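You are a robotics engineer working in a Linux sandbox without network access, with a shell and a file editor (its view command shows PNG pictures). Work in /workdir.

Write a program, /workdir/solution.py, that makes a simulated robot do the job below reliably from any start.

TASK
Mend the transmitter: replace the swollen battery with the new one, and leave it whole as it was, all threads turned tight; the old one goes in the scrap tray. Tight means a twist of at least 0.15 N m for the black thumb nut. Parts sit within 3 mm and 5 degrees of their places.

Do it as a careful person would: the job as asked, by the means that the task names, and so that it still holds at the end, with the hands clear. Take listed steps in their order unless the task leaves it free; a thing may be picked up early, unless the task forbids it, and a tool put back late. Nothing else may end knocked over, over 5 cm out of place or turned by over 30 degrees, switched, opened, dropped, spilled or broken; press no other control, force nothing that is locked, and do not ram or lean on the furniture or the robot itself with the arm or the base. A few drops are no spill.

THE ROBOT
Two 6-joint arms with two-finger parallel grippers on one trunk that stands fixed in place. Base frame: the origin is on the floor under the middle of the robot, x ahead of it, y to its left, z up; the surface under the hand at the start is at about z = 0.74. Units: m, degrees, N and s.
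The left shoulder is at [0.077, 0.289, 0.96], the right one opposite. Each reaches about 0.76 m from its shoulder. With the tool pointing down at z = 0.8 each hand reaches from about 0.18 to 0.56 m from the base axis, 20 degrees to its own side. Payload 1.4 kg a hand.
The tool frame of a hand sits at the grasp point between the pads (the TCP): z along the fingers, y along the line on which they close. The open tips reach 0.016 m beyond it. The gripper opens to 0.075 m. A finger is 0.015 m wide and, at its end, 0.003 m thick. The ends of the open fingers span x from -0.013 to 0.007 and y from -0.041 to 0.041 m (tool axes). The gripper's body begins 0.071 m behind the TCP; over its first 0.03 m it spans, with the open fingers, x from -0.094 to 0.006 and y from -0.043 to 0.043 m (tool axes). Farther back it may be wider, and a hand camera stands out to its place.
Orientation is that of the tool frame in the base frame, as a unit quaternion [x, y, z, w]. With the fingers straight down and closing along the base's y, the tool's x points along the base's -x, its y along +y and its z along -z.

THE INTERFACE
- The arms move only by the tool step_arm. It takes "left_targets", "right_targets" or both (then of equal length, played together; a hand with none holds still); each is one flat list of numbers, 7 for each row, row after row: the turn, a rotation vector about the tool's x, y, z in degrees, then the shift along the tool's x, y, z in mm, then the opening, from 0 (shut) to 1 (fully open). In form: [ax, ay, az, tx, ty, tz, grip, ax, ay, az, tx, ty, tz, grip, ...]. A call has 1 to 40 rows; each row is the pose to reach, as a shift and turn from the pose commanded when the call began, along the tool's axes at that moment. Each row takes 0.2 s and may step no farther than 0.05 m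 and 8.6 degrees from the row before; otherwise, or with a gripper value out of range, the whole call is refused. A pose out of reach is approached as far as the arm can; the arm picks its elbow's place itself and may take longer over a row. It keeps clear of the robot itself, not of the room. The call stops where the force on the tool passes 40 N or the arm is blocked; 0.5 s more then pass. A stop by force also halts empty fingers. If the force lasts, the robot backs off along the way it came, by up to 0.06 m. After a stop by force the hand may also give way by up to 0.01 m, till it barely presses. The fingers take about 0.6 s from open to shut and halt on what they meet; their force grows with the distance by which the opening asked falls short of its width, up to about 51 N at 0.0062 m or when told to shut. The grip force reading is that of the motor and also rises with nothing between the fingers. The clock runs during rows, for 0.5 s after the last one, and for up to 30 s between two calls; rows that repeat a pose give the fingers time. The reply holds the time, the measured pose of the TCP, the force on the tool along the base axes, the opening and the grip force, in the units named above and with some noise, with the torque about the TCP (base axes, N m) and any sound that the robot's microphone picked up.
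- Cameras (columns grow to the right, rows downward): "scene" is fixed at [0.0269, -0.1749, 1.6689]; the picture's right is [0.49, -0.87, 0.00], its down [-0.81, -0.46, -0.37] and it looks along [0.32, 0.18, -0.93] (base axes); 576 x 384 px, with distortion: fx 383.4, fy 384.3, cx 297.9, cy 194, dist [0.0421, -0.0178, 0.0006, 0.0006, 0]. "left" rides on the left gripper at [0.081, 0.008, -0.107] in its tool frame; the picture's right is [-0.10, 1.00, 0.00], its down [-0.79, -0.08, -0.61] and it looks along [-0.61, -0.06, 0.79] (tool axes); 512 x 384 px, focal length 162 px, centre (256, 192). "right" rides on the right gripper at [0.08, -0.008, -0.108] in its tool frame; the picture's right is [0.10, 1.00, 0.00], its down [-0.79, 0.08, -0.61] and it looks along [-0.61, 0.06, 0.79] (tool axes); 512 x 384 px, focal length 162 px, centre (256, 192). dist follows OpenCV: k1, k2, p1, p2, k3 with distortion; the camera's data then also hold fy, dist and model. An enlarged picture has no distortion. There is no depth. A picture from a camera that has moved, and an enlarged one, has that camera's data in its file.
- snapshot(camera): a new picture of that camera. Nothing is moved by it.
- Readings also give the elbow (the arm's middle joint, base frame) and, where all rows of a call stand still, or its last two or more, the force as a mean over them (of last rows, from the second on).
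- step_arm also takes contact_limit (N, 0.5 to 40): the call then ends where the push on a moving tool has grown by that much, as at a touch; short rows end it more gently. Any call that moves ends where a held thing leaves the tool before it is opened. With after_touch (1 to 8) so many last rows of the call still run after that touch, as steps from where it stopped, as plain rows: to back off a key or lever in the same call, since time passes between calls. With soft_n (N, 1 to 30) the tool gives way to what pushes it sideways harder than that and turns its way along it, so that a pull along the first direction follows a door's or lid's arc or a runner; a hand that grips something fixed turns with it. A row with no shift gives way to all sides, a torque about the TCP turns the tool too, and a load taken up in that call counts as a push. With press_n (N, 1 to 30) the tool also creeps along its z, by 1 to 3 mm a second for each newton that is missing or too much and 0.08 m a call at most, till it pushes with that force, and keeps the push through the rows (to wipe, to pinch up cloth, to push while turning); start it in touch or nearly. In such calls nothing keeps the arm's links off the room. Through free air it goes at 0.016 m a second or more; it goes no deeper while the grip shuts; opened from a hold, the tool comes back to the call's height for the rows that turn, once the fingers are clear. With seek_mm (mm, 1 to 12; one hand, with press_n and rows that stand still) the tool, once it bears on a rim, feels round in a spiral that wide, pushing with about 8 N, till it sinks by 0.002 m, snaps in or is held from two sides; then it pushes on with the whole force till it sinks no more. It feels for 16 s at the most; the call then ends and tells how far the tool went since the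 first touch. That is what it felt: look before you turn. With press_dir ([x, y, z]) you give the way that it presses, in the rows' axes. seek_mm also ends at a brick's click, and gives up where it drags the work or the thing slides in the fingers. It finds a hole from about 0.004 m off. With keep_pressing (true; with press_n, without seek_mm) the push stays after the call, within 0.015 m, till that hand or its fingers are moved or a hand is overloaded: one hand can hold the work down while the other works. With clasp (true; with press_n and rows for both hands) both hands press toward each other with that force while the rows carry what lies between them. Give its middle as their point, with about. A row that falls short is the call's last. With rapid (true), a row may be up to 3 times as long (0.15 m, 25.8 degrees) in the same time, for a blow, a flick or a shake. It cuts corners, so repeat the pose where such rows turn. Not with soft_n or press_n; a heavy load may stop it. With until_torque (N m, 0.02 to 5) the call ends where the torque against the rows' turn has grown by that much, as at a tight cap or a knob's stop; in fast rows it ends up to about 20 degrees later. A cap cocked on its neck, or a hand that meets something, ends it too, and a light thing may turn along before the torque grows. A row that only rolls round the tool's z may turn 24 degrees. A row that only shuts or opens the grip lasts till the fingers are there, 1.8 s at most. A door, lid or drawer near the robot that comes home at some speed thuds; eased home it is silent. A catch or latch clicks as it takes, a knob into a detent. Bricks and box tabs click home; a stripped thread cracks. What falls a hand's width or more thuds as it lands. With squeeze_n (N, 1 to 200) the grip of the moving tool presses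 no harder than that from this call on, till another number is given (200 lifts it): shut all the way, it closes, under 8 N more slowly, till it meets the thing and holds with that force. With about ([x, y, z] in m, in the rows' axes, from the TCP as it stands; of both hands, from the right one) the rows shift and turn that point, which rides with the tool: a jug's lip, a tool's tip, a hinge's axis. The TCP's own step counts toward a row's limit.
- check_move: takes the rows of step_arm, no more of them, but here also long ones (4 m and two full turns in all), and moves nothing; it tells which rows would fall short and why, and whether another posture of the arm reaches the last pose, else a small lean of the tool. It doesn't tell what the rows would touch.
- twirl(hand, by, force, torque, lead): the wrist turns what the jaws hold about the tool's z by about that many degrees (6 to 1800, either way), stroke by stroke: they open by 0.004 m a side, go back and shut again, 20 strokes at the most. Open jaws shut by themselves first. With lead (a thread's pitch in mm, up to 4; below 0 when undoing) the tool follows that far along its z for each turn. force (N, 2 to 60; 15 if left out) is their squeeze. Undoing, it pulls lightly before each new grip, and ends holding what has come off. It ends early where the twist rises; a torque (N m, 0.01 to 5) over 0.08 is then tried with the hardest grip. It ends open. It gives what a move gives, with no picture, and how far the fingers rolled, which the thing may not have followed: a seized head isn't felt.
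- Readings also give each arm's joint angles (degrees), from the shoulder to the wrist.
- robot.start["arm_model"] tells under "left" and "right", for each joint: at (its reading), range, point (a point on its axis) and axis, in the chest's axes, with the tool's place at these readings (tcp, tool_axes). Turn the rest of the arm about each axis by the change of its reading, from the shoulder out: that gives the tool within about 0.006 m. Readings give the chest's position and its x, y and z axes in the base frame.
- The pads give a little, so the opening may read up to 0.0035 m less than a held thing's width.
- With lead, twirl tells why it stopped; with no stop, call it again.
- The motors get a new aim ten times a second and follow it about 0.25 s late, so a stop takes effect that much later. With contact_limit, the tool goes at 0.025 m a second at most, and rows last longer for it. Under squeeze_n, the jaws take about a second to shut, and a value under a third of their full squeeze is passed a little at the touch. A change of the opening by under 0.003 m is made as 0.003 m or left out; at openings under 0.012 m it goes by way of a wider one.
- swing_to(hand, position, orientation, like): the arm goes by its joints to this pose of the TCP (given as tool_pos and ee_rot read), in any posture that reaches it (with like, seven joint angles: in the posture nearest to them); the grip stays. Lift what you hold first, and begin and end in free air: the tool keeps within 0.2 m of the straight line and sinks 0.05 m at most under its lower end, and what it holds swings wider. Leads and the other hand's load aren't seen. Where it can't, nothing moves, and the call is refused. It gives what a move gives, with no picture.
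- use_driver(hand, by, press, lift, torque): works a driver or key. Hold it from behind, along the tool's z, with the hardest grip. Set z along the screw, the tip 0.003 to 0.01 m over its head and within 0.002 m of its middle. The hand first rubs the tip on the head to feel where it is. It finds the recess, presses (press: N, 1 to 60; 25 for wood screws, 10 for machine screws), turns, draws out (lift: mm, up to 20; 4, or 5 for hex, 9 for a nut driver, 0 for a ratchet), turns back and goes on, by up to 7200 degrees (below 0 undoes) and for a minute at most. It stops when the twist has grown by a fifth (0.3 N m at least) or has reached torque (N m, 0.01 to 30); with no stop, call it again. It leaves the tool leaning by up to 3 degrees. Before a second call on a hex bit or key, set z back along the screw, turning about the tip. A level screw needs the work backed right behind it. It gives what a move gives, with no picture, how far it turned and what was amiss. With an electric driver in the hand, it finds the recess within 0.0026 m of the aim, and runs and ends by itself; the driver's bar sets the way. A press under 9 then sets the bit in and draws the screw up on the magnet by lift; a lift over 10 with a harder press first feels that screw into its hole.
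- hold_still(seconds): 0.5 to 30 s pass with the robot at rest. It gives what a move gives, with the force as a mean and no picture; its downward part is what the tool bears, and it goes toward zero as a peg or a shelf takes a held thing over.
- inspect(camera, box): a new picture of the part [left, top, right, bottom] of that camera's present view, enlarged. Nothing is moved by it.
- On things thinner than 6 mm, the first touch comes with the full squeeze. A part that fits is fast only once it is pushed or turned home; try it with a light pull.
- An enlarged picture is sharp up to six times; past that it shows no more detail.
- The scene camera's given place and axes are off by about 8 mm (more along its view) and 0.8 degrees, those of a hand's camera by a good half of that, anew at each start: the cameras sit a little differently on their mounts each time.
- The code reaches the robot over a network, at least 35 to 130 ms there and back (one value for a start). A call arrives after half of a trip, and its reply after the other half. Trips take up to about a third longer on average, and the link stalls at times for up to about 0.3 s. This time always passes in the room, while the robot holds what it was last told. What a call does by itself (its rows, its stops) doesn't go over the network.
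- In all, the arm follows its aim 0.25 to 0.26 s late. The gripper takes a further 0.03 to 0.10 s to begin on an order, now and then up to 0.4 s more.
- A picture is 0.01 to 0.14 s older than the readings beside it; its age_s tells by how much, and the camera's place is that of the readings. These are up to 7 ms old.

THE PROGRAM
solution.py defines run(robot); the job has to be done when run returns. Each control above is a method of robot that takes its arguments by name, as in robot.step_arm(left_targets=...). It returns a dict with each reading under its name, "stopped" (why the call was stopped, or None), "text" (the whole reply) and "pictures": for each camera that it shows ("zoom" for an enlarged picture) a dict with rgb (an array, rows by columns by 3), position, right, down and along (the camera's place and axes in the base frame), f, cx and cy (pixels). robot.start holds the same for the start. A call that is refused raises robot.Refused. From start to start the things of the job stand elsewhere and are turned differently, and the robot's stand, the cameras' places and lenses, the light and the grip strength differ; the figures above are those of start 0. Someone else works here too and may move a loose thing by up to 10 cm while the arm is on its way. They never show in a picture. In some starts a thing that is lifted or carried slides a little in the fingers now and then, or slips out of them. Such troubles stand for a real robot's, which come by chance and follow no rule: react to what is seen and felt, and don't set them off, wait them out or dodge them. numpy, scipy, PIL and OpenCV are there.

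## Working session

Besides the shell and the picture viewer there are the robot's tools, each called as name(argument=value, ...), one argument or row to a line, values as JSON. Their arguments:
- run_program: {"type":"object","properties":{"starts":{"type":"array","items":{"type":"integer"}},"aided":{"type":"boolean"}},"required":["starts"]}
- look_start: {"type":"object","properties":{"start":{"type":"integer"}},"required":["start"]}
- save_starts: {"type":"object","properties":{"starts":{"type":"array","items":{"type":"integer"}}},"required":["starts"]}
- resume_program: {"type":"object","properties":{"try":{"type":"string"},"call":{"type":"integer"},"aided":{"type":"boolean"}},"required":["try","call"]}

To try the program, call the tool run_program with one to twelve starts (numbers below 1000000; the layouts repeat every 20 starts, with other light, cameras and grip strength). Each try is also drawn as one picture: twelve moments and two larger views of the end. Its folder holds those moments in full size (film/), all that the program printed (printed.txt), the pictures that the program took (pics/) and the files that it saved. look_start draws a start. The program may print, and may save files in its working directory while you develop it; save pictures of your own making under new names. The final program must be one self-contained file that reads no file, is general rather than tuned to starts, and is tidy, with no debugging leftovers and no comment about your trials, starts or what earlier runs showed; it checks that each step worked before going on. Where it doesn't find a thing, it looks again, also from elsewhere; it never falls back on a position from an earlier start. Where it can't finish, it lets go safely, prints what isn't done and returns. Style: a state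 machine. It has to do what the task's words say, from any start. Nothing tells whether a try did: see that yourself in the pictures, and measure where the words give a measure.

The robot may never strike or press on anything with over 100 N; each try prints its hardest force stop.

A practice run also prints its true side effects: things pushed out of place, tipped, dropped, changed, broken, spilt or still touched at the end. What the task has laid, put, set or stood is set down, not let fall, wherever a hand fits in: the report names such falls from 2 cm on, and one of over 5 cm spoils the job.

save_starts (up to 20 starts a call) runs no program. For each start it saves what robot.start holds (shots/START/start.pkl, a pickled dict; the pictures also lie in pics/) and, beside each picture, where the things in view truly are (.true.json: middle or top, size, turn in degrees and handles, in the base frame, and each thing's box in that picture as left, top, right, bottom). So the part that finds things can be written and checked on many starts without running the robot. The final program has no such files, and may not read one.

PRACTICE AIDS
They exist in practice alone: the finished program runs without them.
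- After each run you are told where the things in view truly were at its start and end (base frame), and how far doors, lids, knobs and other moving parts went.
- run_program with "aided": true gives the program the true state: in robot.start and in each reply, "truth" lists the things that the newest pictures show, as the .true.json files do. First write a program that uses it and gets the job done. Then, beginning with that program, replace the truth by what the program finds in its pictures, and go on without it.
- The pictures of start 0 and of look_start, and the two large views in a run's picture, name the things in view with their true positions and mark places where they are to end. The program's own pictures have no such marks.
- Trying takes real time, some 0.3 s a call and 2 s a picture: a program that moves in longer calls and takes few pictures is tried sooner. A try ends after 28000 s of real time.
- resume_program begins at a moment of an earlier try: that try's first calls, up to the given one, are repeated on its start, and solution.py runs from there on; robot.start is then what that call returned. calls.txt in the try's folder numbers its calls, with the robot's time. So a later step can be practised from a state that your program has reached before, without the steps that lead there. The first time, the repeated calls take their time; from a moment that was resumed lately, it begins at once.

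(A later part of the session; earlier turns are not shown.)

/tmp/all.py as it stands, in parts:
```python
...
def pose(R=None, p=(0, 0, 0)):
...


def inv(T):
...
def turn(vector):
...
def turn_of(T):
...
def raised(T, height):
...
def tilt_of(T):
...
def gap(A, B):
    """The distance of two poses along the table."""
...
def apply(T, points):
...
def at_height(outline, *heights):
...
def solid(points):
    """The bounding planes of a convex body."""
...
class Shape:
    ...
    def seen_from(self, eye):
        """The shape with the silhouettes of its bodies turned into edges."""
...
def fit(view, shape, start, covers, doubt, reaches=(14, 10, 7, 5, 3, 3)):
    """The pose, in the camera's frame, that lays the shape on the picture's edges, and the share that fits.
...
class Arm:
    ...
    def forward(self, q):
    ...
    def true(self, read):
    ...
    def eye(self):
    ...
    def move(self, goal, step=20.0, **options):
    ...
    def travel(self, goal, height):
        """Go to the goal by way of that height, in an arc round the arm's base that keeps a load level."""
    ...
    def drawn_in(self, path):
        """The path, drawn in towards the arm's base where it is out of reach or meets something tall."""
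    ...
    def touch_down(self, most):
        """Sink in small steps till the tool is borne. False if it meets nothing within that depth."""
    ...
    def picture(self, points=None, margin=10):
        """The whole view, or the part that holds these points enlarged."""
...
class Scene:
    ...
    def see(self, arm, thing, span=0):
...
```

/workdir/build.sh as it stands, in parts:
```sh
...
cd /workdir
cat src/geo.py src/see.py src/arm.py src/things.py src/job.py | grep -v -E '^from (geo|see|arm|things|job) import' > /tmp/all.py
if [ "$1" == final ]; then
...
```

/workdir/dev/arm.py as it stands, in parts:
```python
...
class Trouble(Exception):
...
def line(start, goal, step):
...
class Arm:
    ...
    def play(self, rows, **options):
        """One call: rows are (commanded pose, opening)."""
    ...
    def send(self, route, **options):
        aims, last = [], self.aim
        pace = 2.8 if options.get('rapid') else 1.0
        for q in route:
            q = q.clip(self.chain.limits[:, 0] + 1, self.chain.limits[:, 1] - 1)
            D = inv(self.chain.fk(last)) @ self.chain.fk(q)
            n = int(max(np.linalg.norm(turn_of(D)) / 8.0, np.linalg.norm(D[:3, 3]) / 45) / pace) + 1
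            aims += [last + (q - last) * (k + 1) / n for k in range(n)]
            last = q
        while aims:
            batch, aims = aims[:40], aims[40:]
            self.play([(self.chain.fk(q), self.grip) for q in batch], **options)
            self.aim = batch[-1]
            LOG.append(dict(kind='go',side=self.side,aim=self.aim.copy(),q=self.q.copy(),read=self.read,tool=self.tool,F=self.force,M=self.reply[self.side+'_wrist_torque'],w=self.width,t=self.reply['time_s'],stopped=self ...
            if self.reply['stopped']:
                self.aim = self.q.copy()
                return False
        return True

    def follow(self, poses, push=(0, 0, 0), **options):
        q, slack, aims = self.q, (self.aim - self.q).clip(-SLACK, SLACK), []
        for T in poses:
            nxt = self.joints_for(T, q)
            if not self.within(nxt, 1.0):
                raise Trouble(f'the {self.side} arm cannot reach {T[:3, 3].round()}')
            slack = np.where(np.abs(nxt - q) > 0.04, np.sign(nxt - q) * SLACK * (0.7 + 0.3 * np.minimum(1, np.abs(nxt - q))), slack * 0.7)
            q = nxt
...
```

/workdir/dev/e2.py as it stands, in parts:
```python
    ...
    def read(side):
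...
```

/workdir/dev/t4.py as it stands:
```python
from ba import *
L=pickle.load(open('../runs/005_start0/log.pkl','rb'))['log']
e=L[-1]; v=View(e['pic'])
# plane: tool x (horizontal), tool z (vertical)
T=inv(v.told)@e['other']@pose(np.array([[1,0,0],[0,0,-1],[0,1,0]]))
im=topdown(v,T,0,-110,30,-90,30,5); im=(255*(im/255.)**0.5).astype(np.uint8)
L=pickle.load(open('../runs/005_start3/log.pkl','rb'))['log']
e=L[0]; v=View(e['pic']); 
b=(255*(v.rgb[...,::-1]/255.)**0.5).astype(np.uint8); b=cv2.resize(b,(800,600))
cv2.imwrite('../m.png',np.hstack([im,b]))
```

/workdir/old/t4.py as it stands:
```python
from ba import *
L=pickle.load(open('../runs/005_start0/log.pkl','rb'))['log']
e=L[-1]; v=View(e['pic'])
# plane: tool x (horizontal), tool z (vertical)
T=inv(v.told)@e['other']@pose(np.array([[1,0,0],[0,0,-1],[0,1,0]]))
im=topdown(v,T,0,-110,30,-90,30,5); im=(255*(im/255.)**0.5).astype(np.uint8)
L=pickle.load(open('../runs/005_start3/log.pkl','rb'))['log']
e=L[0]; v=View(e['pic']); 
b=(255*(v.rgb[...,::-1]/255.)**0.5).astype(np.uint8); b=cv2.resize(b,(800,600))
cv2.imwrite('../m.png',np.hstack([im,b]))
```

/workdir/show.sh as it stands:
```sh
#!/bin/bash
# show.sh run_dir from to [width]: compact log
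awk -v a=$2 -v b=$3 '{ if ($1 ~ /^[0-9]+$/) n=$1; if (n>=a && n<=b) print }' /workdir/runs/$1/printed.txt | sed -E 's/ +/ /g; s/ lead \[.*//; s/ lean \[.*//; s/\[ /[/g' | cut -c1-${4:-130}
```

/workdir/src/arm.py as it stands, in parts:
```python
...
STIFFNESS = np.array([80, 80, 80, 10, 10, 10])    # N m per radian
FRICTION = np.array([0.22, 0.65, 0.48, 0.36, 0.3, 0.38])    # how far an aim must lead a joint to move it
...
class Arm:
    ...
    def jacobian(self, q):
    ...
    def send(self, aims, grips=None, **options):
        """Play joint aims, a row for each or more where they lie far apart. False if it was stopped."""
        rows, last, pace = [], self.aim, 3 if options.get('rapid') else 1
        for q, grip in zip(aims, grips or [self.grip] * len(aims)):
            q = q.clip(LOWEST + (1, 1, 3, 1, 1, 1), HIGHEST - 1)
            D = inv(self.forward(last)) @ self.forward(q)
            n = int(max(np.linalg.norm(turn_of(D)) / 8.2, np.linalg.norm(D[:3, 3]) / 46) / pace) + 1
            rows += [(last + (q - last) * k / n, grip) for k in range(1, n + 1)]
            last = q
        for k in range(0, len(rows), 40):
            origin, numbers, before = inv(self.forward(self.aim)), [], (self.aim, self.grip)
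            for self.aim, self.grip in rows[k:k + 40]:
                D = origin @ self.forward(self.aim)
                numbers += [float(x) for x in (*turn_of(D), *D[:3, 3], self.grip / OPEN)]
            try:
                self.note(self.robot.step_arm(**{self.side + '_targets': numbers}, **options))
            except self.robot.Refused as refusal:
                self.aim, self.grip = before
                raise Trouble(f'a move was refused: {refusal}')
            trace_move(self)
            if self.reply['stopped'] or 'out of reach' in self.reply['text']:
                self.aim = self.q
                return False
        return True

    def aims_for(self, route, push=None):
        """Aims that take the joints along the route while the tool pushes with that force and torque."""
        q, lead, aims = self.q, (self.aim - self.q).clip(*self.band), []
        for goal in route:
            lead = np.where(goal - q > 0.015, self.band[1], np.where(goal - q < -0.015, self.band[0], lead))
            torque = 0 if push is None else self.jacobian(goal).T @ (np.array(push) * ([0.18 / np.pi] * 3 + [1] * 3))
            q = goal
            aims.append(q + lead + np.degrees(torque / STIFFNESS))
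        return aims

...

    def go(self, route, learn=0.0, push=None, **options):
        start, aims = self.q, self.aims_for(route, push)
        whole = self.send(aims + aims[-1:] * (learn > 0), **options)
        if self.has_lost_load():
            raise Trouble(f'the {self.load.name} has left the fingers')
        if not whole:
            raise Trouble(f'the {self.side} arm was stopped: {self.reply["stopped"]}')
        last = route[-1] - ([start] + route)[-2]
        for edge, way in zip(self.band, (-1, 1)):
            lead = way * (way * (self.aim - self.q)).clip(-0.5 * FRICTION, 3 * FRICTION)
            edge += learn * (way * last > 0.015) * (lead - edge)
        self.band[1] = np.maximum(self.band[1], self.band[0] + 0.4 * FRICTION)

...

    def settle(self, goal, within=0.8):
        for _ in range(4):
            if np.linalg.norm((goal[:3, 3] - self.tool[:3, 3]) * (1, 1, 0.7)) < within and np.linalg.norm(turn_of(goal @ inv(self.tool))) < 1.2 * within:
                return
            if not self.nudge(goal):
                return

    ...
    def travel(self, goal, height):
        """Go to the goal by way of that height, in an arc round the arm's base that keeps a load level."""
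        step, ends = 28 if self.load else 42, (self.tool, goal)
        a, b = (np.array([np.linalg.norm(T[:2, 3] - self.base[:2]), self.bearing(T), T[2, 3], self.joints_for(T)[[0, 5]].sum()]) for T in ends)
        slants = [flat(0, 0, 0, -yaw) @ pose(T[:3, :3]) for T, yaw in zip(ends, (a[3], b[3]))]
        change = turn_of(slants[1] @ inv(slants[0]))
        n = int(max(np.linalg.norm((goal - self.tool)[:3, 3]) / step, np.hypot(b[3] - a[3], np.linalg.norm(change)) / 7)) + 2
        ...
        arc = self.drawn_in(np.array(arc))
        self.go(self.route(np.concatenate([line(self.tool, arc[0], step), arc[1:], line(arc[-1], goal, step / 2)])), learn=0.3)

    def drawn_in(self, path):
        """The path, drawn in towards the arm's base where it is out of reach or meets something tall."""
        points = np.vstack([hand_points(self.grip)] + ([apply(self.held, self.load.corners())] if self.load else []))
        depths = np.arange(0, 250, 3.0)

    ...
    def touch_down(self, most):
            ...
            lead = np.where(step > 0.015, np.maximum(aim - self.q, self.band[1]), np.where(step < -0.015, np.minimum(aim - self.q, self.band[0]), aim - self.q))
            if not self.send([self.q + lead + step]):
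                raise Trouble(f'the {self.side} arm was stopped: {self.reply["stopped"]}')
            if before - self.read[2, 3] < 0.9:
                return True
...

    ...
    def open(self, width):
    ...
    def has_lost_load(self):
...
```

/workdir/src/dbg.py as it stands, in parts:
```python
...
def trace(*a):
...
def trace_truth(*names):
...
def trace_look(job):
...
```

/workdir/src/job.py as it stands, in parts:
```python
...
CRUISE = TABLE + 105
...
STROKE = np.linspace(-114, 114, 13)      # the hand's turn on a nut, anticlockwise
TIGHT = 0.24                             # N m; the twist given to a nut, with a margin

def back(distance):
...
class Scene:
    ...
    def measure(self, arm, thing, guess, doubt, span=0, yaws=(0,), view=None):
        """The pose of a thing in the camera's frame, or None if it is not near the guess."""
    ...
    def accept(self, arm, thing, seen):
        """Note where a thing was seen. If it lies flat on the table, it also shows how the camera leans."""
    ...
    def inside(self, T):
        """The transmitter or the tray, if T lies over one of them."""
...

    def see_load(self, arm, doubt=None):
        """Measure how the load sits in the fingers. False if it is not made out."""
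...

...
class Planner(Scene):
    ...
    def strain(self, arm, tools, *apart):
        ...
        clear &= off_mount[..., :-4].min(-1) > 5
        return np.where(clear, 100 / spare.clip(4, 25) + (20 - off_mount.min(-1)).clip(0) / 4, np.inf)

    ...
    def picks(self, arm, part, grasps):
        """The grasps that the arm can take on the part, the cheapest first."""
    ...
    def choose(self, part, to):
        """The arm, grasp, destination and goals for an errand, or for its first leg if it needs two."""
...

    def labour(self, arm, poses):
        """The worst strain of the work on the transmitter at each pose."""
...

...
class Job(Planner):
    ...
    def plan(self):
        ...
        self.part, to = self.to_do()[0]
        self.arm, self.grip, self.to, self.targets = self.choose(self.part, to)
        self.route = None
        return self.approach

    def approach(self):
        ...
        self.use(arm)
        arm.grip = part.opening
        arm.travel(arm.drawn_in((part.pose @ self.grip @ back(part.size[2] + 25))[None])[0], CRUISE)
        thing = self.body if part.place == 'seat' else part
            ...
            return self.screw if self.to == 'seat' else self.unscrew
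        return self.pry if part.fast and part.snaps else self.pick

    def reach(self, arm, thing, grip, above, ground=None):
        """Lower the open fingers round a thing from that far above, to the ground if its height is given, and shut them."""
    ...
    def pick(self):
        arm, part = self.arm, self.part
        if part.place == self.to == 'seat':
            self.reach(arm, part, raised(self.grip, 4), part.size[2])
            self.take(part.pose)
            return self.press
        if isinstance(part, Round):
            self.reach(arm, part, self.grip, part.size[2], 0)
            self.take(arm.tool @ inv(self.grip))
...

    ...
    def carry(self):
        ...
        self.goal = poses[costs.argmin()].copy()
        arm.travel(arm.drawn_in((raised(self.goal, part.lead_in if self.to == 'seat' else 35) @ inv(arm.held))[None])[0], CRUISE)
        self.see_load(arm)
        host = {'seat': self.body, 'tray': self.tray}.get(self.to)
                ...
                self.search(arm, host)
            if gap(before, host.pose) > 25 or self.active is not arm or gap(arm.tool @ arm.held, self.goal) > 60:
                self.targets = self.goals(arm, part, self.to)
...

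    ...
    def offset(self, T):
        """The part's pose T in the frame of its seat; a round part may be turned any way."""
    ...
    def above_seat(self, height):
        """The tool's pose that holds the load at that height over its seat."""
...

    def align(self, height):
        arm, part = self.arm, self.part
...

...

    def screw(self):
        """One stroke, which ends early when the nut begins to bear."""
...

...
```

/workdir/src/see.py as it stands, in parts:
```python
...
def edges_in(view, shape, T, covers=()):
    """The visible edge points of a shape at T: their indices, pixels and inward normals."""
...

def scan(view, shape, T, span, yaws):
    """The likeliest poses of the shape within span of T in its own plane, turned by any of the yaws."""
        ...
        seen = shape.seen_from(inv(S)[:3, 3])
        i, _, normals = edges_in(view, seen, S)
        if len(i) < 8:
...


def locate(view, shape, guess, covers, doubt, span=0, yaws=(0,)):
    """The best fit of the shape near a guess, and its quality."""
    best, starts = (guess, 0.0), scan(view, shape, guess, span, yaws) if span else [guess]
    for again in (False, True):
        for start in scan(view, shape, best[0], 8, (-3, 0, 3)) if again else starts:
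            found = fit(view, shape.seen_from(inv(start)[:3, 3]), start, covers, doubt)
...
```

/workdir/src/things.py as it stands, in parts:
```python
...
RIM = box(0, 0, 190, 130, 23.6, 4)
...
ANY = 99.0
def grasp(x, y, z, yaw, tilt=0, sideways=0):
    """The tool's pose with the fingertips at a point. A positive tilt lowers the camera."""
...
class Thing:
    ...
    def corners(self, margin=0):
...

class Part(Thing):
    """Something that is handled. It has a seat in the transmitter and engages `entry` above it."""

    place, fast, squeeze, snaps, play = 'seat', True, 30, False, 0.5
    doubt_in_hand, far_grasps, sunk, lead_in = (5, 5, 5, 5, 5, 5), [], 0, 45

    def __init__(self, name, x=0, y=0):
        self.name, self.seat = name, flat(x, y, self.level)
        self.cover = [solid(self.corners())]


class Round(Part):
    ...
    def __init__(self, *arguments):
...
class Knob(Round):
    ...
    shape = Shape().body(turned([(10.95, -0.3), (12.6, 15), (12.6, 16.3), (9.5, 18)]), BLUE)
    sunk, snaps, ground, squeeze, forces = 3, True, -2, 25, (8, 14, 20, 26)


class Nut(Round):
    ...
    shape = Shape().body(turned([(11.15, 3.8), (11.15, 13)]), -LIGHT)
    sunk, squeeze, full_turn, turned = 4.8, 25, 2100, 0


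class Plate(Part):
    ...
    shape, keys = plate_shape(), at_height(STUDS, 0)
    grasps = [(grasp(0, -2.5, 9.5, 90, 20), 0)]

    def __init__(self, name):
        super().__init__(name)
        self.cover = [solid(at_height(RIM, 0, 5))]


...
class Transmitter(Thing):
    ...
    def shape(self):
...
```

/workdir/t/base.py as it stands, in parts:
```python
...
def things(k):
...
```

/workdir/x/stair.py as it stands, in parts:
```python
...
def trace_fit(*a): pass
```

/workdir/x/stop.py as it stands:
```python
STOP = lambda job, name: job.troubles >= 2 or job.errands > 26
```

View /workdir/m.png

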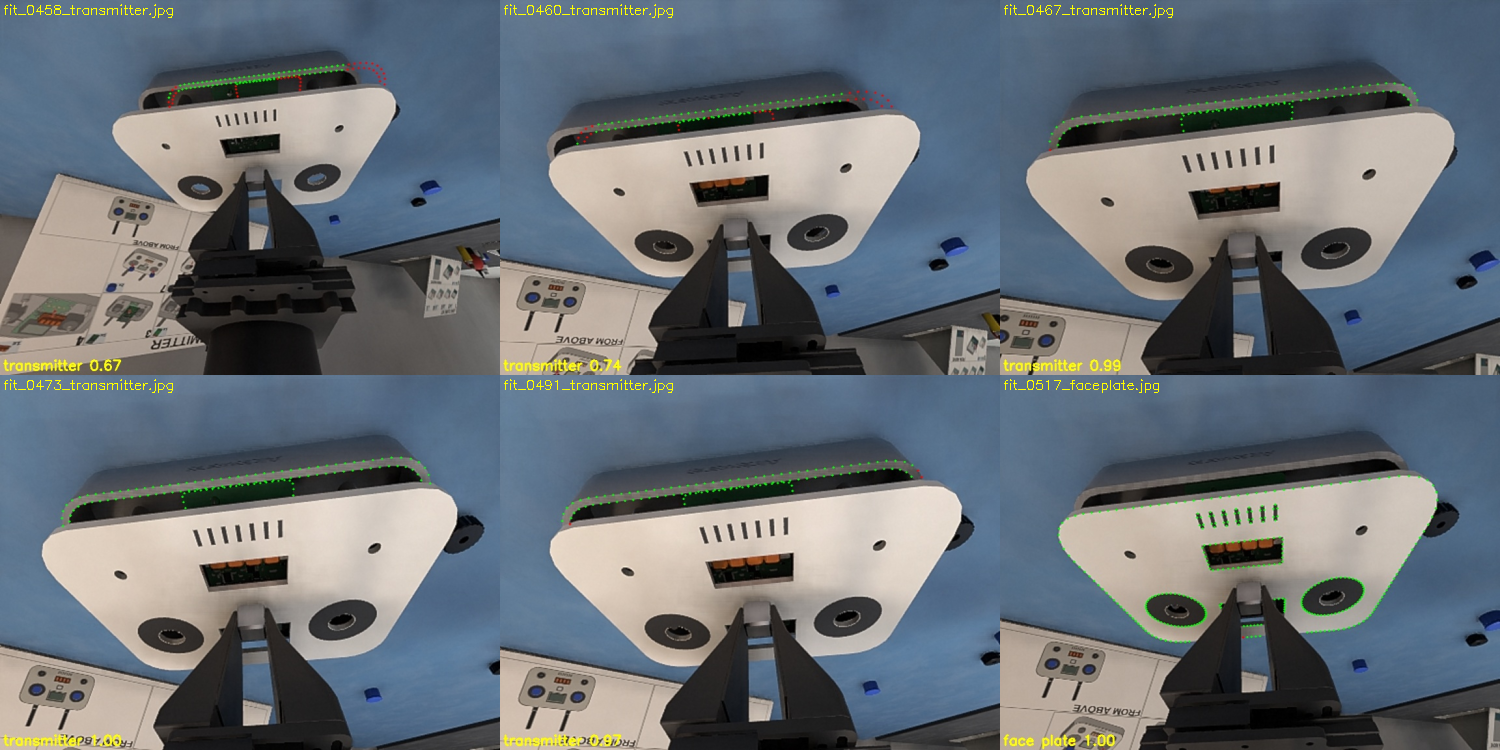

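```bash
cd /workdir/runs/021_start8 && python3 ../../mont.py /workdir/m.png 3 500 fit_0425_transmitter.jpg fit_0427_transmitter.jpg fit_0430_transmitter.jpg fit_0467_transmitter.jpg ../021_start18/fit_0479_transmitter.jpg ../021_start18/fit_0481_transmitter.jpg; cd /workdir; ./show.sh 021_start18 476 490 170 | grep -v " \. l" | head -60
```

```text
 476 fit screen board q=0.97 d [-0.9 0.3 -0. ] [0.2 -0. 0.4] at [258.6 458.7 754.7 y0.4 t0.5]
 476 == carry t=587 cpu=18 screen board seat
 478 fit screen board q=0.94 d [0. 0. 0.1] [-0.2 -0.1 -0. ] at [345.7 320.9 809.5 y-114.5 t0.7]
 479 fit transmitter q=0.96 d [-0.5 1.2 -1.4] [0.1 0.2 -0.1] at [349.7 321.7 738.6 y-114.4 t0.2]
 479 == insert t=594 cpu=18 screen board seat
 481 fit transmitter q=0.96 d [-0.7 -0.1 0. ] [-0.2 0.1 0.1] at [349.6 322.2 740.0 y-114.3 t0.2]
 482 fit screen board q=0.93 d [0. -0.1 0.2] [-0. 0.1 0.1] at [348.5 321.7 779.6 y-114.3 t0.2]
 482 align screen board [0.8 -1.0 13.6 y-0.0 t0.2] [0.8 1.1 3.2]
 484 fit transmitter q=0.96 d [-0.5 -0.5 0.2] [-0.1 0.1 0. ] at [349.5 322.7 740.2 y-114.3 t0.1]
 484 align screen board [0.5 -0.4 9.2 y-0.0 t0.2] [0.5 0.4 1.5]
 486 fit transmitter q=0.96 d [0.3 0.5 0.4] [0.1 -0. -0.1] at [349.8 322.0 740.4 y-114.4 t0.1]
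 486 align screen board [-0.5 -0.4 9.2 y-0.0 t0.1] [0.6 0.4 1.3]
 488 fit transmitter q=0.96 d [0.2 0.2 -0.1] [-0. 0.1 0. ] at [349.8 321.9 739.9 y-114.4 t0.1]
 488 align screen board [-0.1 -1.1 9.6 y-0.0 t0.2] [0.2 1.1 1. ]
 490 fit transmitter q=0.96 d [0.2 -0.3 0. ] [-0.1 -0. 0. ] at [349.5 321.8 740.0 y-114.3 t0.1]
 490 align screen board [0.2 -0.9 9.7 y-0.1 t0.1] [0.2 0.9 0.8]
```

View /workdir/m.png

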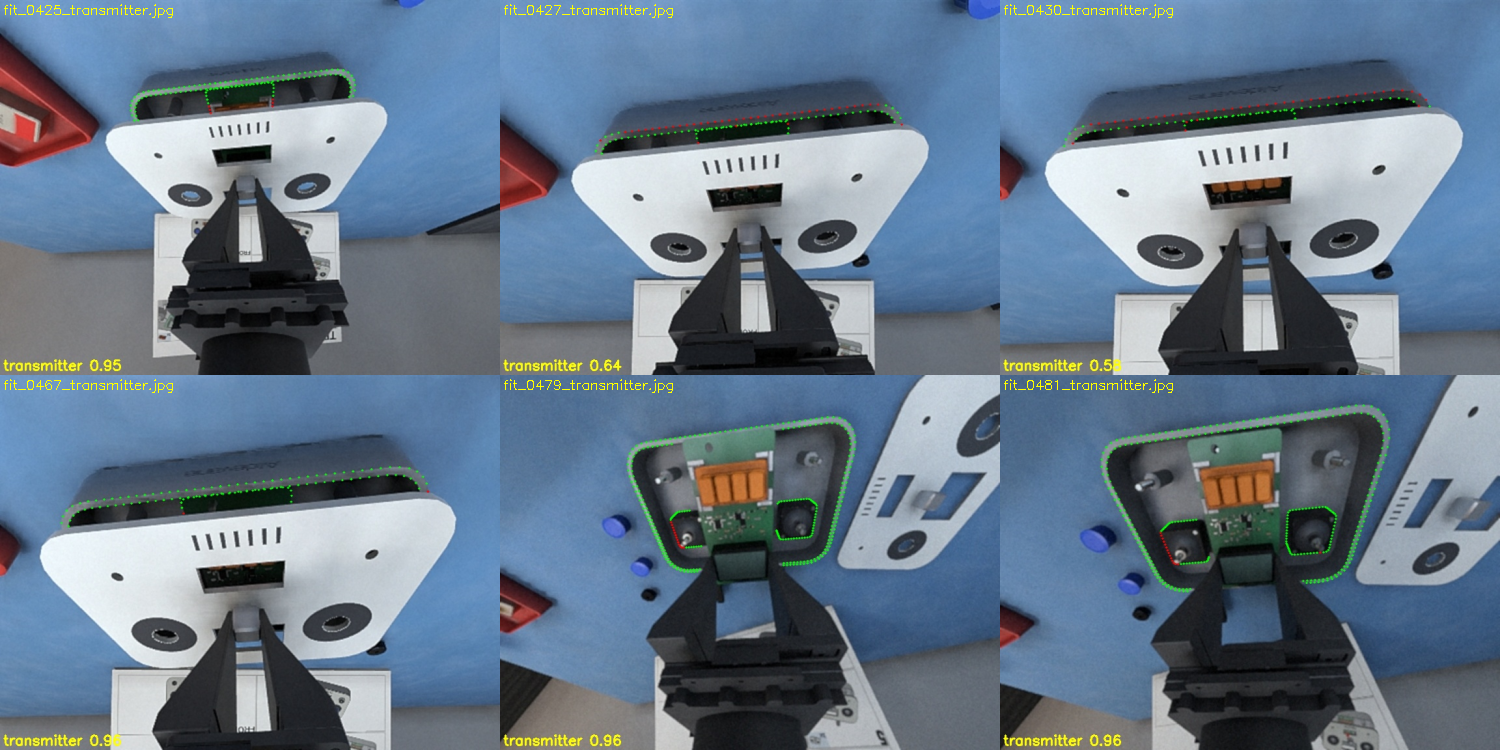

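```bash
cd /workdir && grep -r -h -i "check_move" runs/*/printed.txt old dev 2>/dev/null | head -5; grep -h "out of reach" runs/021_start13/printed.txt | head -3 | cut -c1-700; grep -n -E "== (insert|press|release)" runs/021_start13/printed.txt | head; for s in 0 8 13 18; do echo "-- $s"; grep -E "== (approach)|fit transmitter" runs/021_start$s/printed.txt | awk '/== approach/{name=$6" "$7; flag=1; next} flag{print name, $0; flag=0}' | sed -E 's/ +/ /g; s/fit transmitter.* at//; s/lean.*//' | head -7; done
```

```text
 346  ## step_arm ["left hand out of reach, approached as far as the arm can: row 1 (row 1: the arm would meet the robot's body; short by 0.012 m and 2.0 degrees)"]
 349  ## step_arm ["left hand out of reach, approached as far as the arm can: row 1 (row 1: the arm would meet the robot's body; short by 0.032 m and 6.0 degrees)"]
 352  ## step_arm ["left hand out of reach, approached as far as the arm can: row 1 (row 1: the arm would meet the robot's body; short by 0.039 m and 7.0 degrees)"]
53:  43 == release t=57 cpu=7 stick knob table
87:  67 == release t=81 cpu=8 stick knob table
200: 150 == release t=210 cpu=10 thumb nut table
312: 234 == release t=343 cpu=11 thumb nut table
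340: 253 == release t=370 cpu=12 face plate table
370: 274 == release t=396 cpu=12 screen board table
405: 299 == release t=423 cpu=13 swollen battery tray
431: 318 == insert t=444 cpu=13 new battery seat
470: 344 == press t=460 cpu=14 new battery seat
484: 354 == release t=466 cpu=14 new battery seat
-- 0
stick knob 27  [360.1 55.5 737.1 y-54.2 t0.3] 
stick knob 50  [371.8 58.8 738.6 y-54.5 t0.7] 
thumb nut 74  [366.5 56.9 743.8 y-54.5 t0.3] 
thumb nut 155  [370.5 58.1 741.8 y-55.9 t0.7] 
face plate 240  [357.6 60.8 739.5 y-57.0 t1.6] 
screen board 264  [351.4 55.1 745.1 y-57.8 t1.3] 
swollen battery 286  [354.3 48.7 741.1 y-56.5 t0.4] 
-- 8
stick knob 28  [417.5 176.1 739.5 y-80.8 t0.3] 
stick knob 52  [414.8 169.3 739.7 y-81.1 t0.4] 
thumb nut 76  [416.0 175.0 738.8 y-81.2 t0.4] 
thumb nut 153  [409.4 173.9 741.0 y-80.2 t0.4] 
face plate 239  [409.4 169.9 739.3 y-82.4 t0.9] 
screen board 258  [406.8 168.4 740.7 y-82.2 t1.0] 
swollen battery 279  [409.1 172.4 738.6 y-81.8 t0.4] 
-- 13
stick knob 26  [329.9 176.0 734.3 y-91.3 t0.8] 
stick knob 48  [321.6 177.9 740.6 y-91.5 t0.2] 
thumb nut 72  [331.2 173.8 744.3 y-91.4 t0.4] 
thumb nut 156  [317.8 185.8 737.8 y-90.2 t1.4] 
face plate 239  [322.0 176.9 734.6 y-91.5 t0.4] 
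screen board 258  [320.5 170.4 743.9 y-90.7 t0.9] 
swollen battery 279  [321.7 172.7 745.0 y-90.7 t1.2] 
-- 18
stick knob 27  [357.4 321.5 738.6 y-118.6 t0.3] 
stick knob 49  [358.6 321.6 740.0 y-118.4 t0.2] 
thumb nut 70  [355.6 321.8 740.4 y-118.4 t0.4] 
thumb nut 168  [353.6 324.4 740.0 y-113.8 t0.2] 
face plate 245  [351.3 321.5 738.9 y-114.5 t0.9] 
screen board 261  [350.5 322.3 740.3 y-114.4 t0.4] 
swollen battery 278  [350.5 322.0 738.4 y-114.4 t0.5] 
```

```bash
cd /workdir && n=$(ls runs/021_start13/ck_*press* | head -1 | sed -E 's/.*ck_0*([0-9]+)_.*/\1/'); ./show.sh 021_start13 $((n-3)) $((n+14)) 260; cat t/t4.py
```

```text
 341 . l t459 [315.6 177.1 768.0 y178.1 t23.1] F [-0.4 -0.4 3. ] Mz 0.01 w35.5
 341 sunk 3 -1.66
 truth new battery [324. 171. 755.] yaw -95.0 tilt 0 rel [-0.7 -0.7 15. ]
 343 . l t460 [315.1 176.1 767.8 y177.9 t23.1] F [-0.5 0.7 4.6] Mz 0.02 w35.5
 343 sunk 1 0.14
 truth new battery [324. 170. 755.] yaw -95.0 tilt 0 rel [0.3 -0.6 15. ]
 344 == press t=460 cpu=14 new battery seat
 345 . l t461 [315.9 176.4 767.4 y178.0 t23.2] F [-2. 0.2 8.5] Mz 0.06 w35.5
 346 ## step_arm ["left hand out of reach, approached as far as the arm can: row 1 (row 1: the arm would meet the robot's body; short by 0.012 m and 2.0 degrees)"]
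 346 . l t462 [315.2 176.8 767.2 y177.5 t23.3] F [-2.3 1.9 15.1] Mz 0.04 w35.5
 347 . l t463 [315.2 176.9 767.2 y177.6 t23.3] F [-1.9 0.6 15.3] Mz 0.03 w35.5
 truth new battery [325. 170. 755.] yaw -95.0 tilt 0 rel [0.2 0.4 15. ]
 349 ## step_arm ["left hand out of reach, approached as far as the arm can: row 1 (row 1: the arm would meet the robot's body; short by 0.032 m and 6.0 degrees)"]
 349 . l t464 [315.2 176.9 767.1 y177.6 t23.3] F [-2.7 1.3 14.9] Mz 0.03 w35.5
 350 . l t464 [315.2 176.8 767.2 y177.5 t23.3] F [-2.3 1.2 14.5] Mz 0.01 w35.5
 truth new battery [325. 170. 755.] yaw -95.0 tilt 0 rel [0.2 0.4 15. ]
 352 ## step_arm ["left hand out of reach, approached as far as the arm can: row 1 (row 1: the arm would meet the robot's body; short by 0.039 m and 7.0 degrees)"]
 352 . l t465 [315.3 177.1 767.1 y177.6 t23.3] F [-2.8 0.4 16.1] Mz 0.05 w35.5
 353 . l t466 [315.3 177.0 767.1 y177.6 t23.3] F [-3.1 0.9 15.3] Mz 0.03 w35.5
 truth new battery [325. 170. 755.] yaw -95.0 tilt 0 rel [0.2 0.4 15. ]
 354 == release t=466 cpu=14 new battery seat
 355 . l t467 [312.2 179.0 762.7 y177.6 t22.4] F [-1. 2.1 11.8] Mz 0.0 w52.3
 356 ## step_arm ["left hand out of reach, approached as far as the arm can: row 1 (row 1: the arm would meet the robot's body; short by 0.008 m and 1.0 degrees)"]
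 356 . l t468 [312.0 178.8 762.8 y177.5 t22.4] F [0.2 1.6 10.5] Mz -0.06 w52.3
release: the left arm was stopped: None
 356 == recover t=468 cpu=14 new battery seat
 357 . l t469 [311.4 179.5 763.2 y177.4 t22.4] F [0.6 0.3 5.9] Mz -0.03 w64.3
 358 . l t471 [297.4 184.8 835.8 y177.3 t18.6] F [0.4 0.6 -1.4] Mz 0.01 w64.3
# offline planning on the true layouts
from base import *
class R:
    Refused=KeyError; calls=0
def make(k):
    r=R(); r.start=pickle.load(open(f'/workdir/shots/{k}/start.pkl','rb')); j=Job(r)
    j.accept=None; b=j.body; b.pose=true_pose(k,'white face plate')
    for p in b.parts: p.pose=b.pose@p.seat
    b.new.pose=true_pose(k,'new battery'); j.tray.pose=true_pose(k,'scrap tray')
    C=Top.CELLS; near=min(200,j.tray.pose[0,3]-85)
    top=((C[...,0]>near)&(C[...,0]<850)&(C[...,1]>-500)&(C[...,1]<700)).astype(np.uint8)
    L=true_pose(k,'leaflet'); tall=np.zeros_like(top)
    if L is not None: P=np.abs(apply(inv(L),C)); tall=((P[...,0]<210)&(P[...,1]<97)).astype(np.uint8)
    j.top.to_edge,j.top.to_tall=(10*cv2.distanceTransform(f,cv2.DIST_L2,5).clip(0,90) for f in (top,1-tall))
    return j
ims=[]
for k in (map(int,sys.argv[1:]) if len(sys.argv)>1 else range(20)):
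    j=make(k); b=j.body; print('----',k); t=time.time()
    try:
        j.worker,b.pose=j.workplace()
        for p in b.parts:
            if p.place=='seat': p.pose=b.pose@p.seat
        j.reserve()
        import contextlib
        for p in b.knobs+b.nuts+[b.plate,b.board]:
            with contextlib.redirect_stdout(io.StringIO()): a,g,to,goals=j.choose(p,'table')
            p.pose=p.spot if p.spot is not None else goals[0][j.puts(a,p,to,goals,g).argmin()]; p.place='loose'; p.spot=None
        for p,to in ((b.old,'tray'),(b.new,'seat')):
            for leg in range(3):
                a,g,t2,goals=j.choose(p,to); p.pose=goals[0][j.puts(a,p,t2,goals,g).argmin()]; p.place='loose' if t2=='table' else t2
                if t2==to: break
                print('     relay',fmt(p.pose))
    except Trouble as e: print('TROUBLE',e)
    print('   cpu',round(time.time()-t,1)); ims.append(draw_map(j,3)[60:])
h=[np.hstack((ims+[ims[0]*0]*3)[i:i+3]) for i in range(0,len(ims),3)]; cv2.imwrite('/workdir/m.png',np.vstack(h))
```

```bash
cd /workdir
python3 - <<'E'
import re
def sub(path, a, b, n=1):
    s=open(path).read(); assert s.count(a)>=1, (path,a); open(path,'w').write(s.replace(a,b) if n==0 else s.replace(a,b,n))
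A='src/arm.py'
sub(A,'''            if self.reply['stopped'] or 'out of reach' in self.reply['text']:
                self.aim = self.q
                return False
        return True
''','''            if self.reply['stopped']:
                self.aim = self.q
                return False
            if 'out of reach' in self.reply['text']:
                self.aim = self.q - self.give(self.q, self.reply[self.side + '_ft_force'] + self.reply[self.side + '_wrist_torque'])
                return False
        return True

    def give(self, q, push):
        """How far the aims must lead the joints for the tool to push with that force and torque."""
        return np.degrees(self.jacobian(q).T @ (np.array(push) * ([0.18 / np.pi] * 3 + [1] * 3)) / 1 / STIFFNESS)
'''.replace(' / 1 /',' /'))
sub(A,'''            torque = 0 if push is None else self.jacobian(goal).T @ (np.array(push) * ([0.18 / np.pi] * 3 + [1] * 3))
            q = goal
            aims.append(q + lead + np.degrees(torque / STIFFNESS))
''','''            q = goal
            aims.append(q + lead + (0 if push is None else self.give(q, push)))
''')
sub(A,'''    def settle(self, goal, within=0.8):''','''    def creep(self, change):
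        """Take up the slack of the joints that are to change, and move their aims on. The others stay as they are."""
        way = np.sign(change)
        lead = np.maximum(way * (self.aim - self.q), way * self.band.mean(0) + 0.3 * (self.band[1] - self.band[0]))
        self.play([np.where(way == 0, self.aim, self.q + way * lead + change)])

    def dip(self, depth):
        """Go down by the shoulder alone, which cannot stray from its arc, till the tool is that deep or is borne."""
        goal, step = self.read[2, 3] - depth, -1.8 / self.jacobian(self.q)[2, 1]
        for _ in range(int(depth) + 4):
            if self.read[2, 3] > goal and (self.aim - self.q)[1] < self.band[1, 1] + 0.6:
                self.creep(np.array([0, step, 0, 0, 0, 0]))

    def settle(self, goal, within=0.8):''')
sub(A,'''        whole = self.send(aims + aims[-1:] * (learn > 0), **options)
        if self.has_lost_load():
            raise Trouble(f'the {self.load.name} has left the fingers')
        if not whole:
            raise Trouble(f'the {self.side} arm was stopped: {self.reply["stopped"]}')
        last =''','''        self.play(aims + aims[-1:] * (learn > 0), **options)
        last =''')
sub(A,'''    def go(self, route, learn=0.0''','''    def play(self, aims, **options):
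        whole = self.send(aims, **options)
        if self.has_lost_load():
            raise Trouble(f'the {self.load.name} has left the fingers')
        if not whole:
            raise Trouble(f'the {self.side} arm was stopped: {self.reply["stopped"] or "out of reach"}')

    def go(self, route, learn=0.0''')
sub(A,'''            if not self.send([self.q + lead + step]):
                raise Trouble(f'the {self.side} arm was stopped: {self.reply["stopped"]}')
''','''            self.play([self.q + lead + step])
''')
sub(A,'''line(arc[-1], goal, step / 2)])), learn=0.3)
''','''line(arc[-1], goal, step / 2)])), learn=0.3)
        lead = self.aim - self.q
        if (np.abs(lead) > 4 * FRICTION).any():    # in free air this means that the robot's aim is not the one noted here
            trace('RESYNC', lead)
            self.aim, self.band = self.q, np.array([-FRICTION, FRICTION])
''')
S='src/see.py'
sub(S,'def scan(view, shape, T, span, yaws):','def scan(view, shape, T, covers, span, yaws):')
sub(S,'i, _, normals = edges_in(view, seen, S)','i, _, normals = edges_in(view, seen, S, covers)')
sub(S,'scan(view, shape, guess, span, yaws)','scan(view, shape, guess, covers, span, yaws)')
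sub(S,'scan(view, shape, best[0], 8, (-3, 0, 3))','scan(view, shape, best[0], covers, 8, (-3, 0, 3))')
E
grep -n "0.18 / np.pi" src/arm.py
```

```text
160:        return np.degrees(self.jacobian(q).T @ (np.array(push) * ([0.18 / np.pi] * 3 + [1] * 3)) / STIFFNESS)
```

```bash
cd /workdir && python3 - <<'E'
def sub(path, a, b, n=1):
    s=open(path).read(); assert s.count(a)>=1, (path,a); open(path,'w').write(s.replace(a,b) if n==0 else s.replace(a,b,n))
def between(path, a, b, new):
    s=open(path).read(); i=s.index(a); j=s.index(b,i); open(path,'w').write(s[:i]+new+s[j:])
T='src/things.py'
between(T,'class Part(Thing):','    def __init__(self, name, x=0','''class Part(Thing):
    """Something that is handled. It has a seat in the transmitter and engages `entry` above it."""

    place, fast, squeeze, snaps = 'seat', True, 30, False
    play = 0.5                        # how far its keys may miss their marks as it goes in
    sunk, slack = 0, 3                # how high it rests before it is made fast, and how much higher it may seem
    lead_in = (0, 0, 45)              # from where, off its seat, the camera sees past it
    doubt_in_hand, far_grasps = (5, 5, 5, 5, 5, 5), []

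''')
sub(T,'sunk, snaps, ground, squeeze, forces = 3, True','sunk, slack, snaps, ground, squeeze, forces = 3, 3.5, True')
sub(T,'sunk, squeeze, full_turn, turned = 4.8, 25','sunk, slack, squeeze, full_turn, turned = 4.8, 4.5, 25')
sub(T,'''    grasps = [(grasp(0, -2.5, 9.5, 90, 20), 0)]
''','''    grasps, lead_in, slack = [(grasp(0, -2.5, 9.5, 90, 20), 0)], (0, 55, 45), 3.5
''')
sub(T,'self.cover = [solid(at_height(RIM, 0, 5))]','self.cover = [solid(at_height(RIM * 1.015, -0.5, 5.5))]')
J='src/job.py'
sub(J,'''    def see_load(self, arm, doubt=None):''','''    def track(self, arm):
        """Follow the transmitter through a small move, in which the load may hide most of it."""
        body, covers = self.body, arm.covers()
        view, guess = arm.picture(apply(body.pose, body.corners()), 6), inv(arm.eye) @ body.pose
        seen, quality = fit(view, body.shape.seen_from(inv(guess)[:3, 3]), guess, covers, (ANY, ANY, 1, 0.1, 0.1, ANY), (9, 7, 5, 3, 3))
        trace_fit(arm, 'track', view, body.shape, guess, seen, covers, quality)
        if quality > 0.5:
            self.accept(arm, body, seen)
        else:
            self.see(arm, body, 10)

    def see_load(self, arm, doubt=None):''')
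sub(J,"(20 - off_mount.min(-1)).clip(0) / 4","(45 - off_mount.min(-1)).clip(0) / 5")
sub(J,'''        arm.travel(arm.drawn_in((raised(self.goal, part.lead_in if self.to == 'seat' else 35) @ inv(arm.held))[None])[0], CRUISE)
''','''        above = self.goal @ pose(None, part.lead_in if self.to == 'seat' else (0, 0, 35))
        arm.travel(arm.drawn_in((above @ inv(arm.held))[None])[0], CRUISE)
''')
sub(J,"or gap(arm.tool @ arm.held, self.goal) > 60:","or gap(arm.tool @ arm.held, above) > 100:")
between(J,'    def align(self, height):','    def screw(self):','''    def heights(self):
        """How high the load's keys are over the level at which they engage."""
        return apply(self.offset(self.arm.tool @ self.arm.held), self.part.keys)[:, 2] - self.part.entry

    def misses(self, q):
        """Where the load's keys would pass that level in a dip from the joints q, counted from their marks."""
        arm, part = self.arm, self.part
        high, low = (apply(self.offset(arm.true(arm.forward(q + (0, dip, 0, 0, 0, 0))) @ arm.held), part.keys) for dip in (0, 0.5))
        return (high + (low - high) * (high[:, 2:] - part.entry) / (high - low)[:, 2:] - part.keys)[:, :2]

    def align(self, bias):
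        """Bring the load just over its seat. The last millimetres are the wrist's, a joint at a time where that will do."""
        arm, part = self.arm, self.part
        for _ in range(14):
            self.track(arm)
            miss, heights = self.misses(arm.q) - bias, self.heights()
            trace('align', self.offset(arm.tool @ arm.held), 'miss', miss.ravel(), 'h', heights)
            if np.abs(miss).max() > 4 or tilt_of(self.offset(arm.tool @ arm.held)) > 1.6 or not 0.5 < heights.min() < 6:
                arm.move(self.above_seat(part.entry + 3), 6, learn=0.3)
            elif np.linalg.norm(miss, axis=1).max() < part.play:
                return
            else:
                steps = np.diag([0.1, 0.1, 0.4]) @ np.eye(6)[3:]
                effects = np.array([(self.misses(arm.q + step) - bias - miss).ravel() for step in steps])
                shares = np.linalg.lstsq(effects.T, -miss.ravel(), rcond=None)[0]
                gains = np.abs(shares) * np.abs(effects).max(1)
                arm.creep(0.7 * (shares * (gains >= min(0.6 * part.play, gains.max()))) @ steps)

    def insert(self):
        """Dip the load at its seat till it goes in; each new attempt aims a little differently."""
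        arm, part = self.arm, self.part
        arm.move(self.above_seat(part.entry + 10), 10, learn=0.3)
        for attempt in range(10):
            if not self.see_load(arm):
                raise Trouble(f'the {part.name} is not made out in the fingers')
            self.align(turn([0, 0, 137.5 * attempt])[:2, 0] * 0.45 * np.sqrt(max(0, attempt - 1)))
            trace_look(self)
            arm.dip(self.heights().max() + 3.5)
            self.see_load(arm)
            self.track(arm)
            trace('dipped', self.offset(arm.tool @ arm.held), self.heights())
            trace_look(self)
            if self.heights().max() < -1.5:
                arm.move(self.above_seat(max(part.entry - 6, part.sunk + 1)), 3)
                for _ in range(3):
                    arm.touch_down(part.entry + 3)
                    self.track(arm)
                    trace('sunk', self.offset(arm.tool @ arm.held))
                    trace_look(self)
                    if self.offset(arm.tool @ arm.held)[2, 3] < part.sunk + part.slack:
                        return self.press if part.snaps else self.release
            arm.move(raised(arm.tool, 3 - self.heights().min()), 4)
        raise Trouble(f'the {part.name} does not go in')

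    def push(self):
        """Set the shut fingertips on a part that lies in its seat."""
        arm, part = self.arm, self.part
        arm.move(part.pose @ self.grip @ back(8), 10)
        self.see(arm, self.body, 6)
        arm.settle(part.pose @ self.grip @ back(8), 1.5)
        if not arm.touch_down(20):
            raise Trouble(f'the fingers do not meet the {part.name}')
        return self.press

    def press(self):
        """Push a part home, harder each time, till its snap is heard."""
        arm, part = self.arm, self.part
        for force in part.forces:
            if 'snap' not in arm.heard:
                arm.press(force)
                trace_look(self)
        part.fast = 'snap' in arm.heard
        return self.release

    def release(self):
        arm, part = self.arm, self.part
        if arm.load:
            part.pose, arm.load, part.spot = arm.tool @ arm.held, None, None
            arm.open(part.opening)
        part.place = 'seat' if part.fast else 'loose'
        arm.move(arm.tool @ back(part.size[2] + 12), 10)
        if not part.fast:
            self.review(part)
        return self.plan

    def review(self, part):
        """Look where a part has come to lie, and name its place."""
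        arm, body = self.arm, self.body
        if self.inside(part.pose) is body:
            relative = inv(body.pose) @ part.pose
            if part is not body.plate:
                self.see(arm, body)
            part.pose = body.pose @ relative
            seen = self.measure(arm, part, body.pose @ raised(part.seat, part.sunk), (2, 2, 2, 1, 1, part.doubt[5]))
            off = None if seen is None else self.offset(arm.eye @ seen)
            trace('review', off)
            trace_truth(part.name[-5:])
            if seen is not None and np.linalg.norm(off[:2, 3]) < 2.5 and off[2, 3] < part.sunk + 2.5 and np.linalg.norm(turn_of(off)) < 3:
                part.place, part.pose = 'seat', body.pose @ part.seat
                part.fast = not part.snaps and not isinstance(part, Nut)
                return
        self.see(arm, part, 6)
        if self.inside(part.pose) is self.tray:
            part.place = 'tray'

''')
between(J,'''        if part.place == self.to == 'seat':
            self.reach(''','''        if isinstance(part, Round):
            self.reach(arm, part, self.grip, part.size[2], 0)''','')
sub(J,'''        self.arm, self.grip, self.to, self.targets = self.choose(self.part, to)
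''','''        if self.part.place == to == 'seat' and self.part.snaps:
            self.arm, self.grip, self.to = self.worker, self.fingertips(self.part), to
        else:
            self.arm, self.grip, self.to, self.targets = self.choose(self.part, to)
''')
sub(J,'''    def labour(self, arm, poses):''','''    def fingertips(self, part):
        """The best way to press on a part. At this tilt the push passes through the wrist."""
        options = self.picks(self.worker, part, [(grasp(0, 0, part.size[2] + part.sunk, yaw, 10), 0) for yaw in range(0, 360, 30)])
        if not options:
            raise Trouble(f'the {part.name} cannot be pressed')
        return options[0][1]

    def labour(self, arm, poses):''')
sub(J,'''        arm.grip = part.opening
        arm.travel(arm.drawn_in((part.pose @ self.grip''','''        pushing = part.place == self.to == 'seat' and part.snaps
        arm.grip, arm.heard = 0 if pushing else part.opening, ''
        arm.travel(arm.drawn_in((part.pose @ self.grip''')
sub(J,"        return self.pry if part.fast and part.snaps else self.pick","        return self.push if pushing else self.pry if part.fast and part.snaps else self.pick")
sub(J,"TIGHT = 0.24 ","TIGHT = 0.26 ")
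E
./build.sh x/stop.py && python3 t/t4.py 2>&1 | grep -E "^-|TROUBLE|plan new|relay|Error" | cut -c1-100 | paste -sd' ' | sed 's/----/\n/g' | sed -E 's/ +/ /g; s/0 plan new battery//g'
```

```text
 0  seat 35.82 right [0.0 0.0 21.0 y90.0 t0.0] table relay [280.0 -80.0 740.0 y180.0 t0.0]  seat 14.55 left [-0.0 -0.0 21.0 y-90.0 t0.0] seat 
 1  seat 23.27 left [-0.0 -6.5 22.0 y-90.0 t24.0] seat 
 2 relay [320.0 40.0 740.0 y-120.0 t0.0]  seat 19.14 left [-0.0 -6.5 22.0 y-90.0 t24.0] seat 
 3  seat 62.59 right [3.5 -6.5 23.8 y-96.1 t27.6] table relay [340.0 -20.0 740.0 y-60.0 t0.0]  seat 12.74 left [-0.0 -0.0 21.0 y-90.0 t0.0] seat 
 4 relay [320.0 20.0 740.0 y-120.0 t0.0]  seat 43.44 right [-0.0 -6.5 22.0 y-90.0 t24.0] table relay [360.0 20.0 740.0 y-90.0 t0.0]  seat 15.90 left [-0.0 -3.3 21.9 y-90.0 t12.0] seat 
 5  seat 45.57 right [0.0 3.3 21.9 y90.0 t12.0] table relay [280.0 60.0 740.0 y180.0 t0.0]  seat 15.71 left [-0.0 -0.0 21.0 y-90.0 t0.0] seat 
 6 relay [320.0 40.0 740.0 y-120.0 t0.0]  seat 42.31 right [-0.0 -6.5 22.0 y-90.0 t24.0] table relay [340.0 0.0 740.0 y-60.0 t0.0]  seat 13.66 left [-0.0 -0.0 21.0 y-90.0 t0.0] seat 
 7  seat 32.86 left [0.0 0.0 21.0 y90.0 t0.0] table relay [420.0 100.0 740.0 y-30.0 t0.0]  seat 12.27 left [-0.0 -0.0 21.0 y-90.0 t0.0] seat 
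 8  seat 39.68 right [0.0 0.0 21.0 y90.0 t0.0] table relay [280.0 -140.0 740.0 y180.0 t0.0]  seat 17.47 left [-0.0 -3.3 21.9 y-90.0 t12.0] seat 
 9  seat 14.97 left [-0.0 -0.0 21.0 y-90.0 t0.0] seat 
 10  seat 40.77 right [0.0 3.3 21.9 y90.0 t12.0] table relay [340.0 -80.0 740.0 y120.0 t0.0]  seat 13.89 left [-0.0 -0.0 21.0 y-90.0 t0.0] seat 
 11  seat 19.30 left [-0.0 -3.3 21.9 y-90.0 t12.0] seat 
 12  seat 34.22 right [-0.0 -0.0 21.0 y-90.0 t0.0] table relay [320.0 -20.0 740.0 y-60.0 t0.0]  seat 12.40 left [-0.0 -0.0 21.0 y-90.0 t0.0] seat 
 13  seat 22.62 left [-0.0 -3.3 21.9 y-90.0 t12.0] seat 
 14  seat 57.36 right [-0.0 32.7 18.9 y90.0 t42.0] table relay [340.0 80.0 740.0 y150.0 t0.0]  seat 14.80 left [-0.0 -0.0 21.0 y-90.0 t0.0] seat 
 15  seat 35.84 right [-0.0 -6.5 22.0 y-90.0 t24.0] seat 
 16  seat 33.71 left [0.0 6.5 22.0 y90.0 t24.0] seat 
 17  seat 18.52 left [0.0 3.3 21.9 y-90.0 t12.0] seat 
 18  seat 22.07 left [0.0 3.3 21.9 y-90.0 t12.0] seat 
 19  seat 25.09 right [-0.0 -6.5 22.0 y-90.0 t24.0] seat
```

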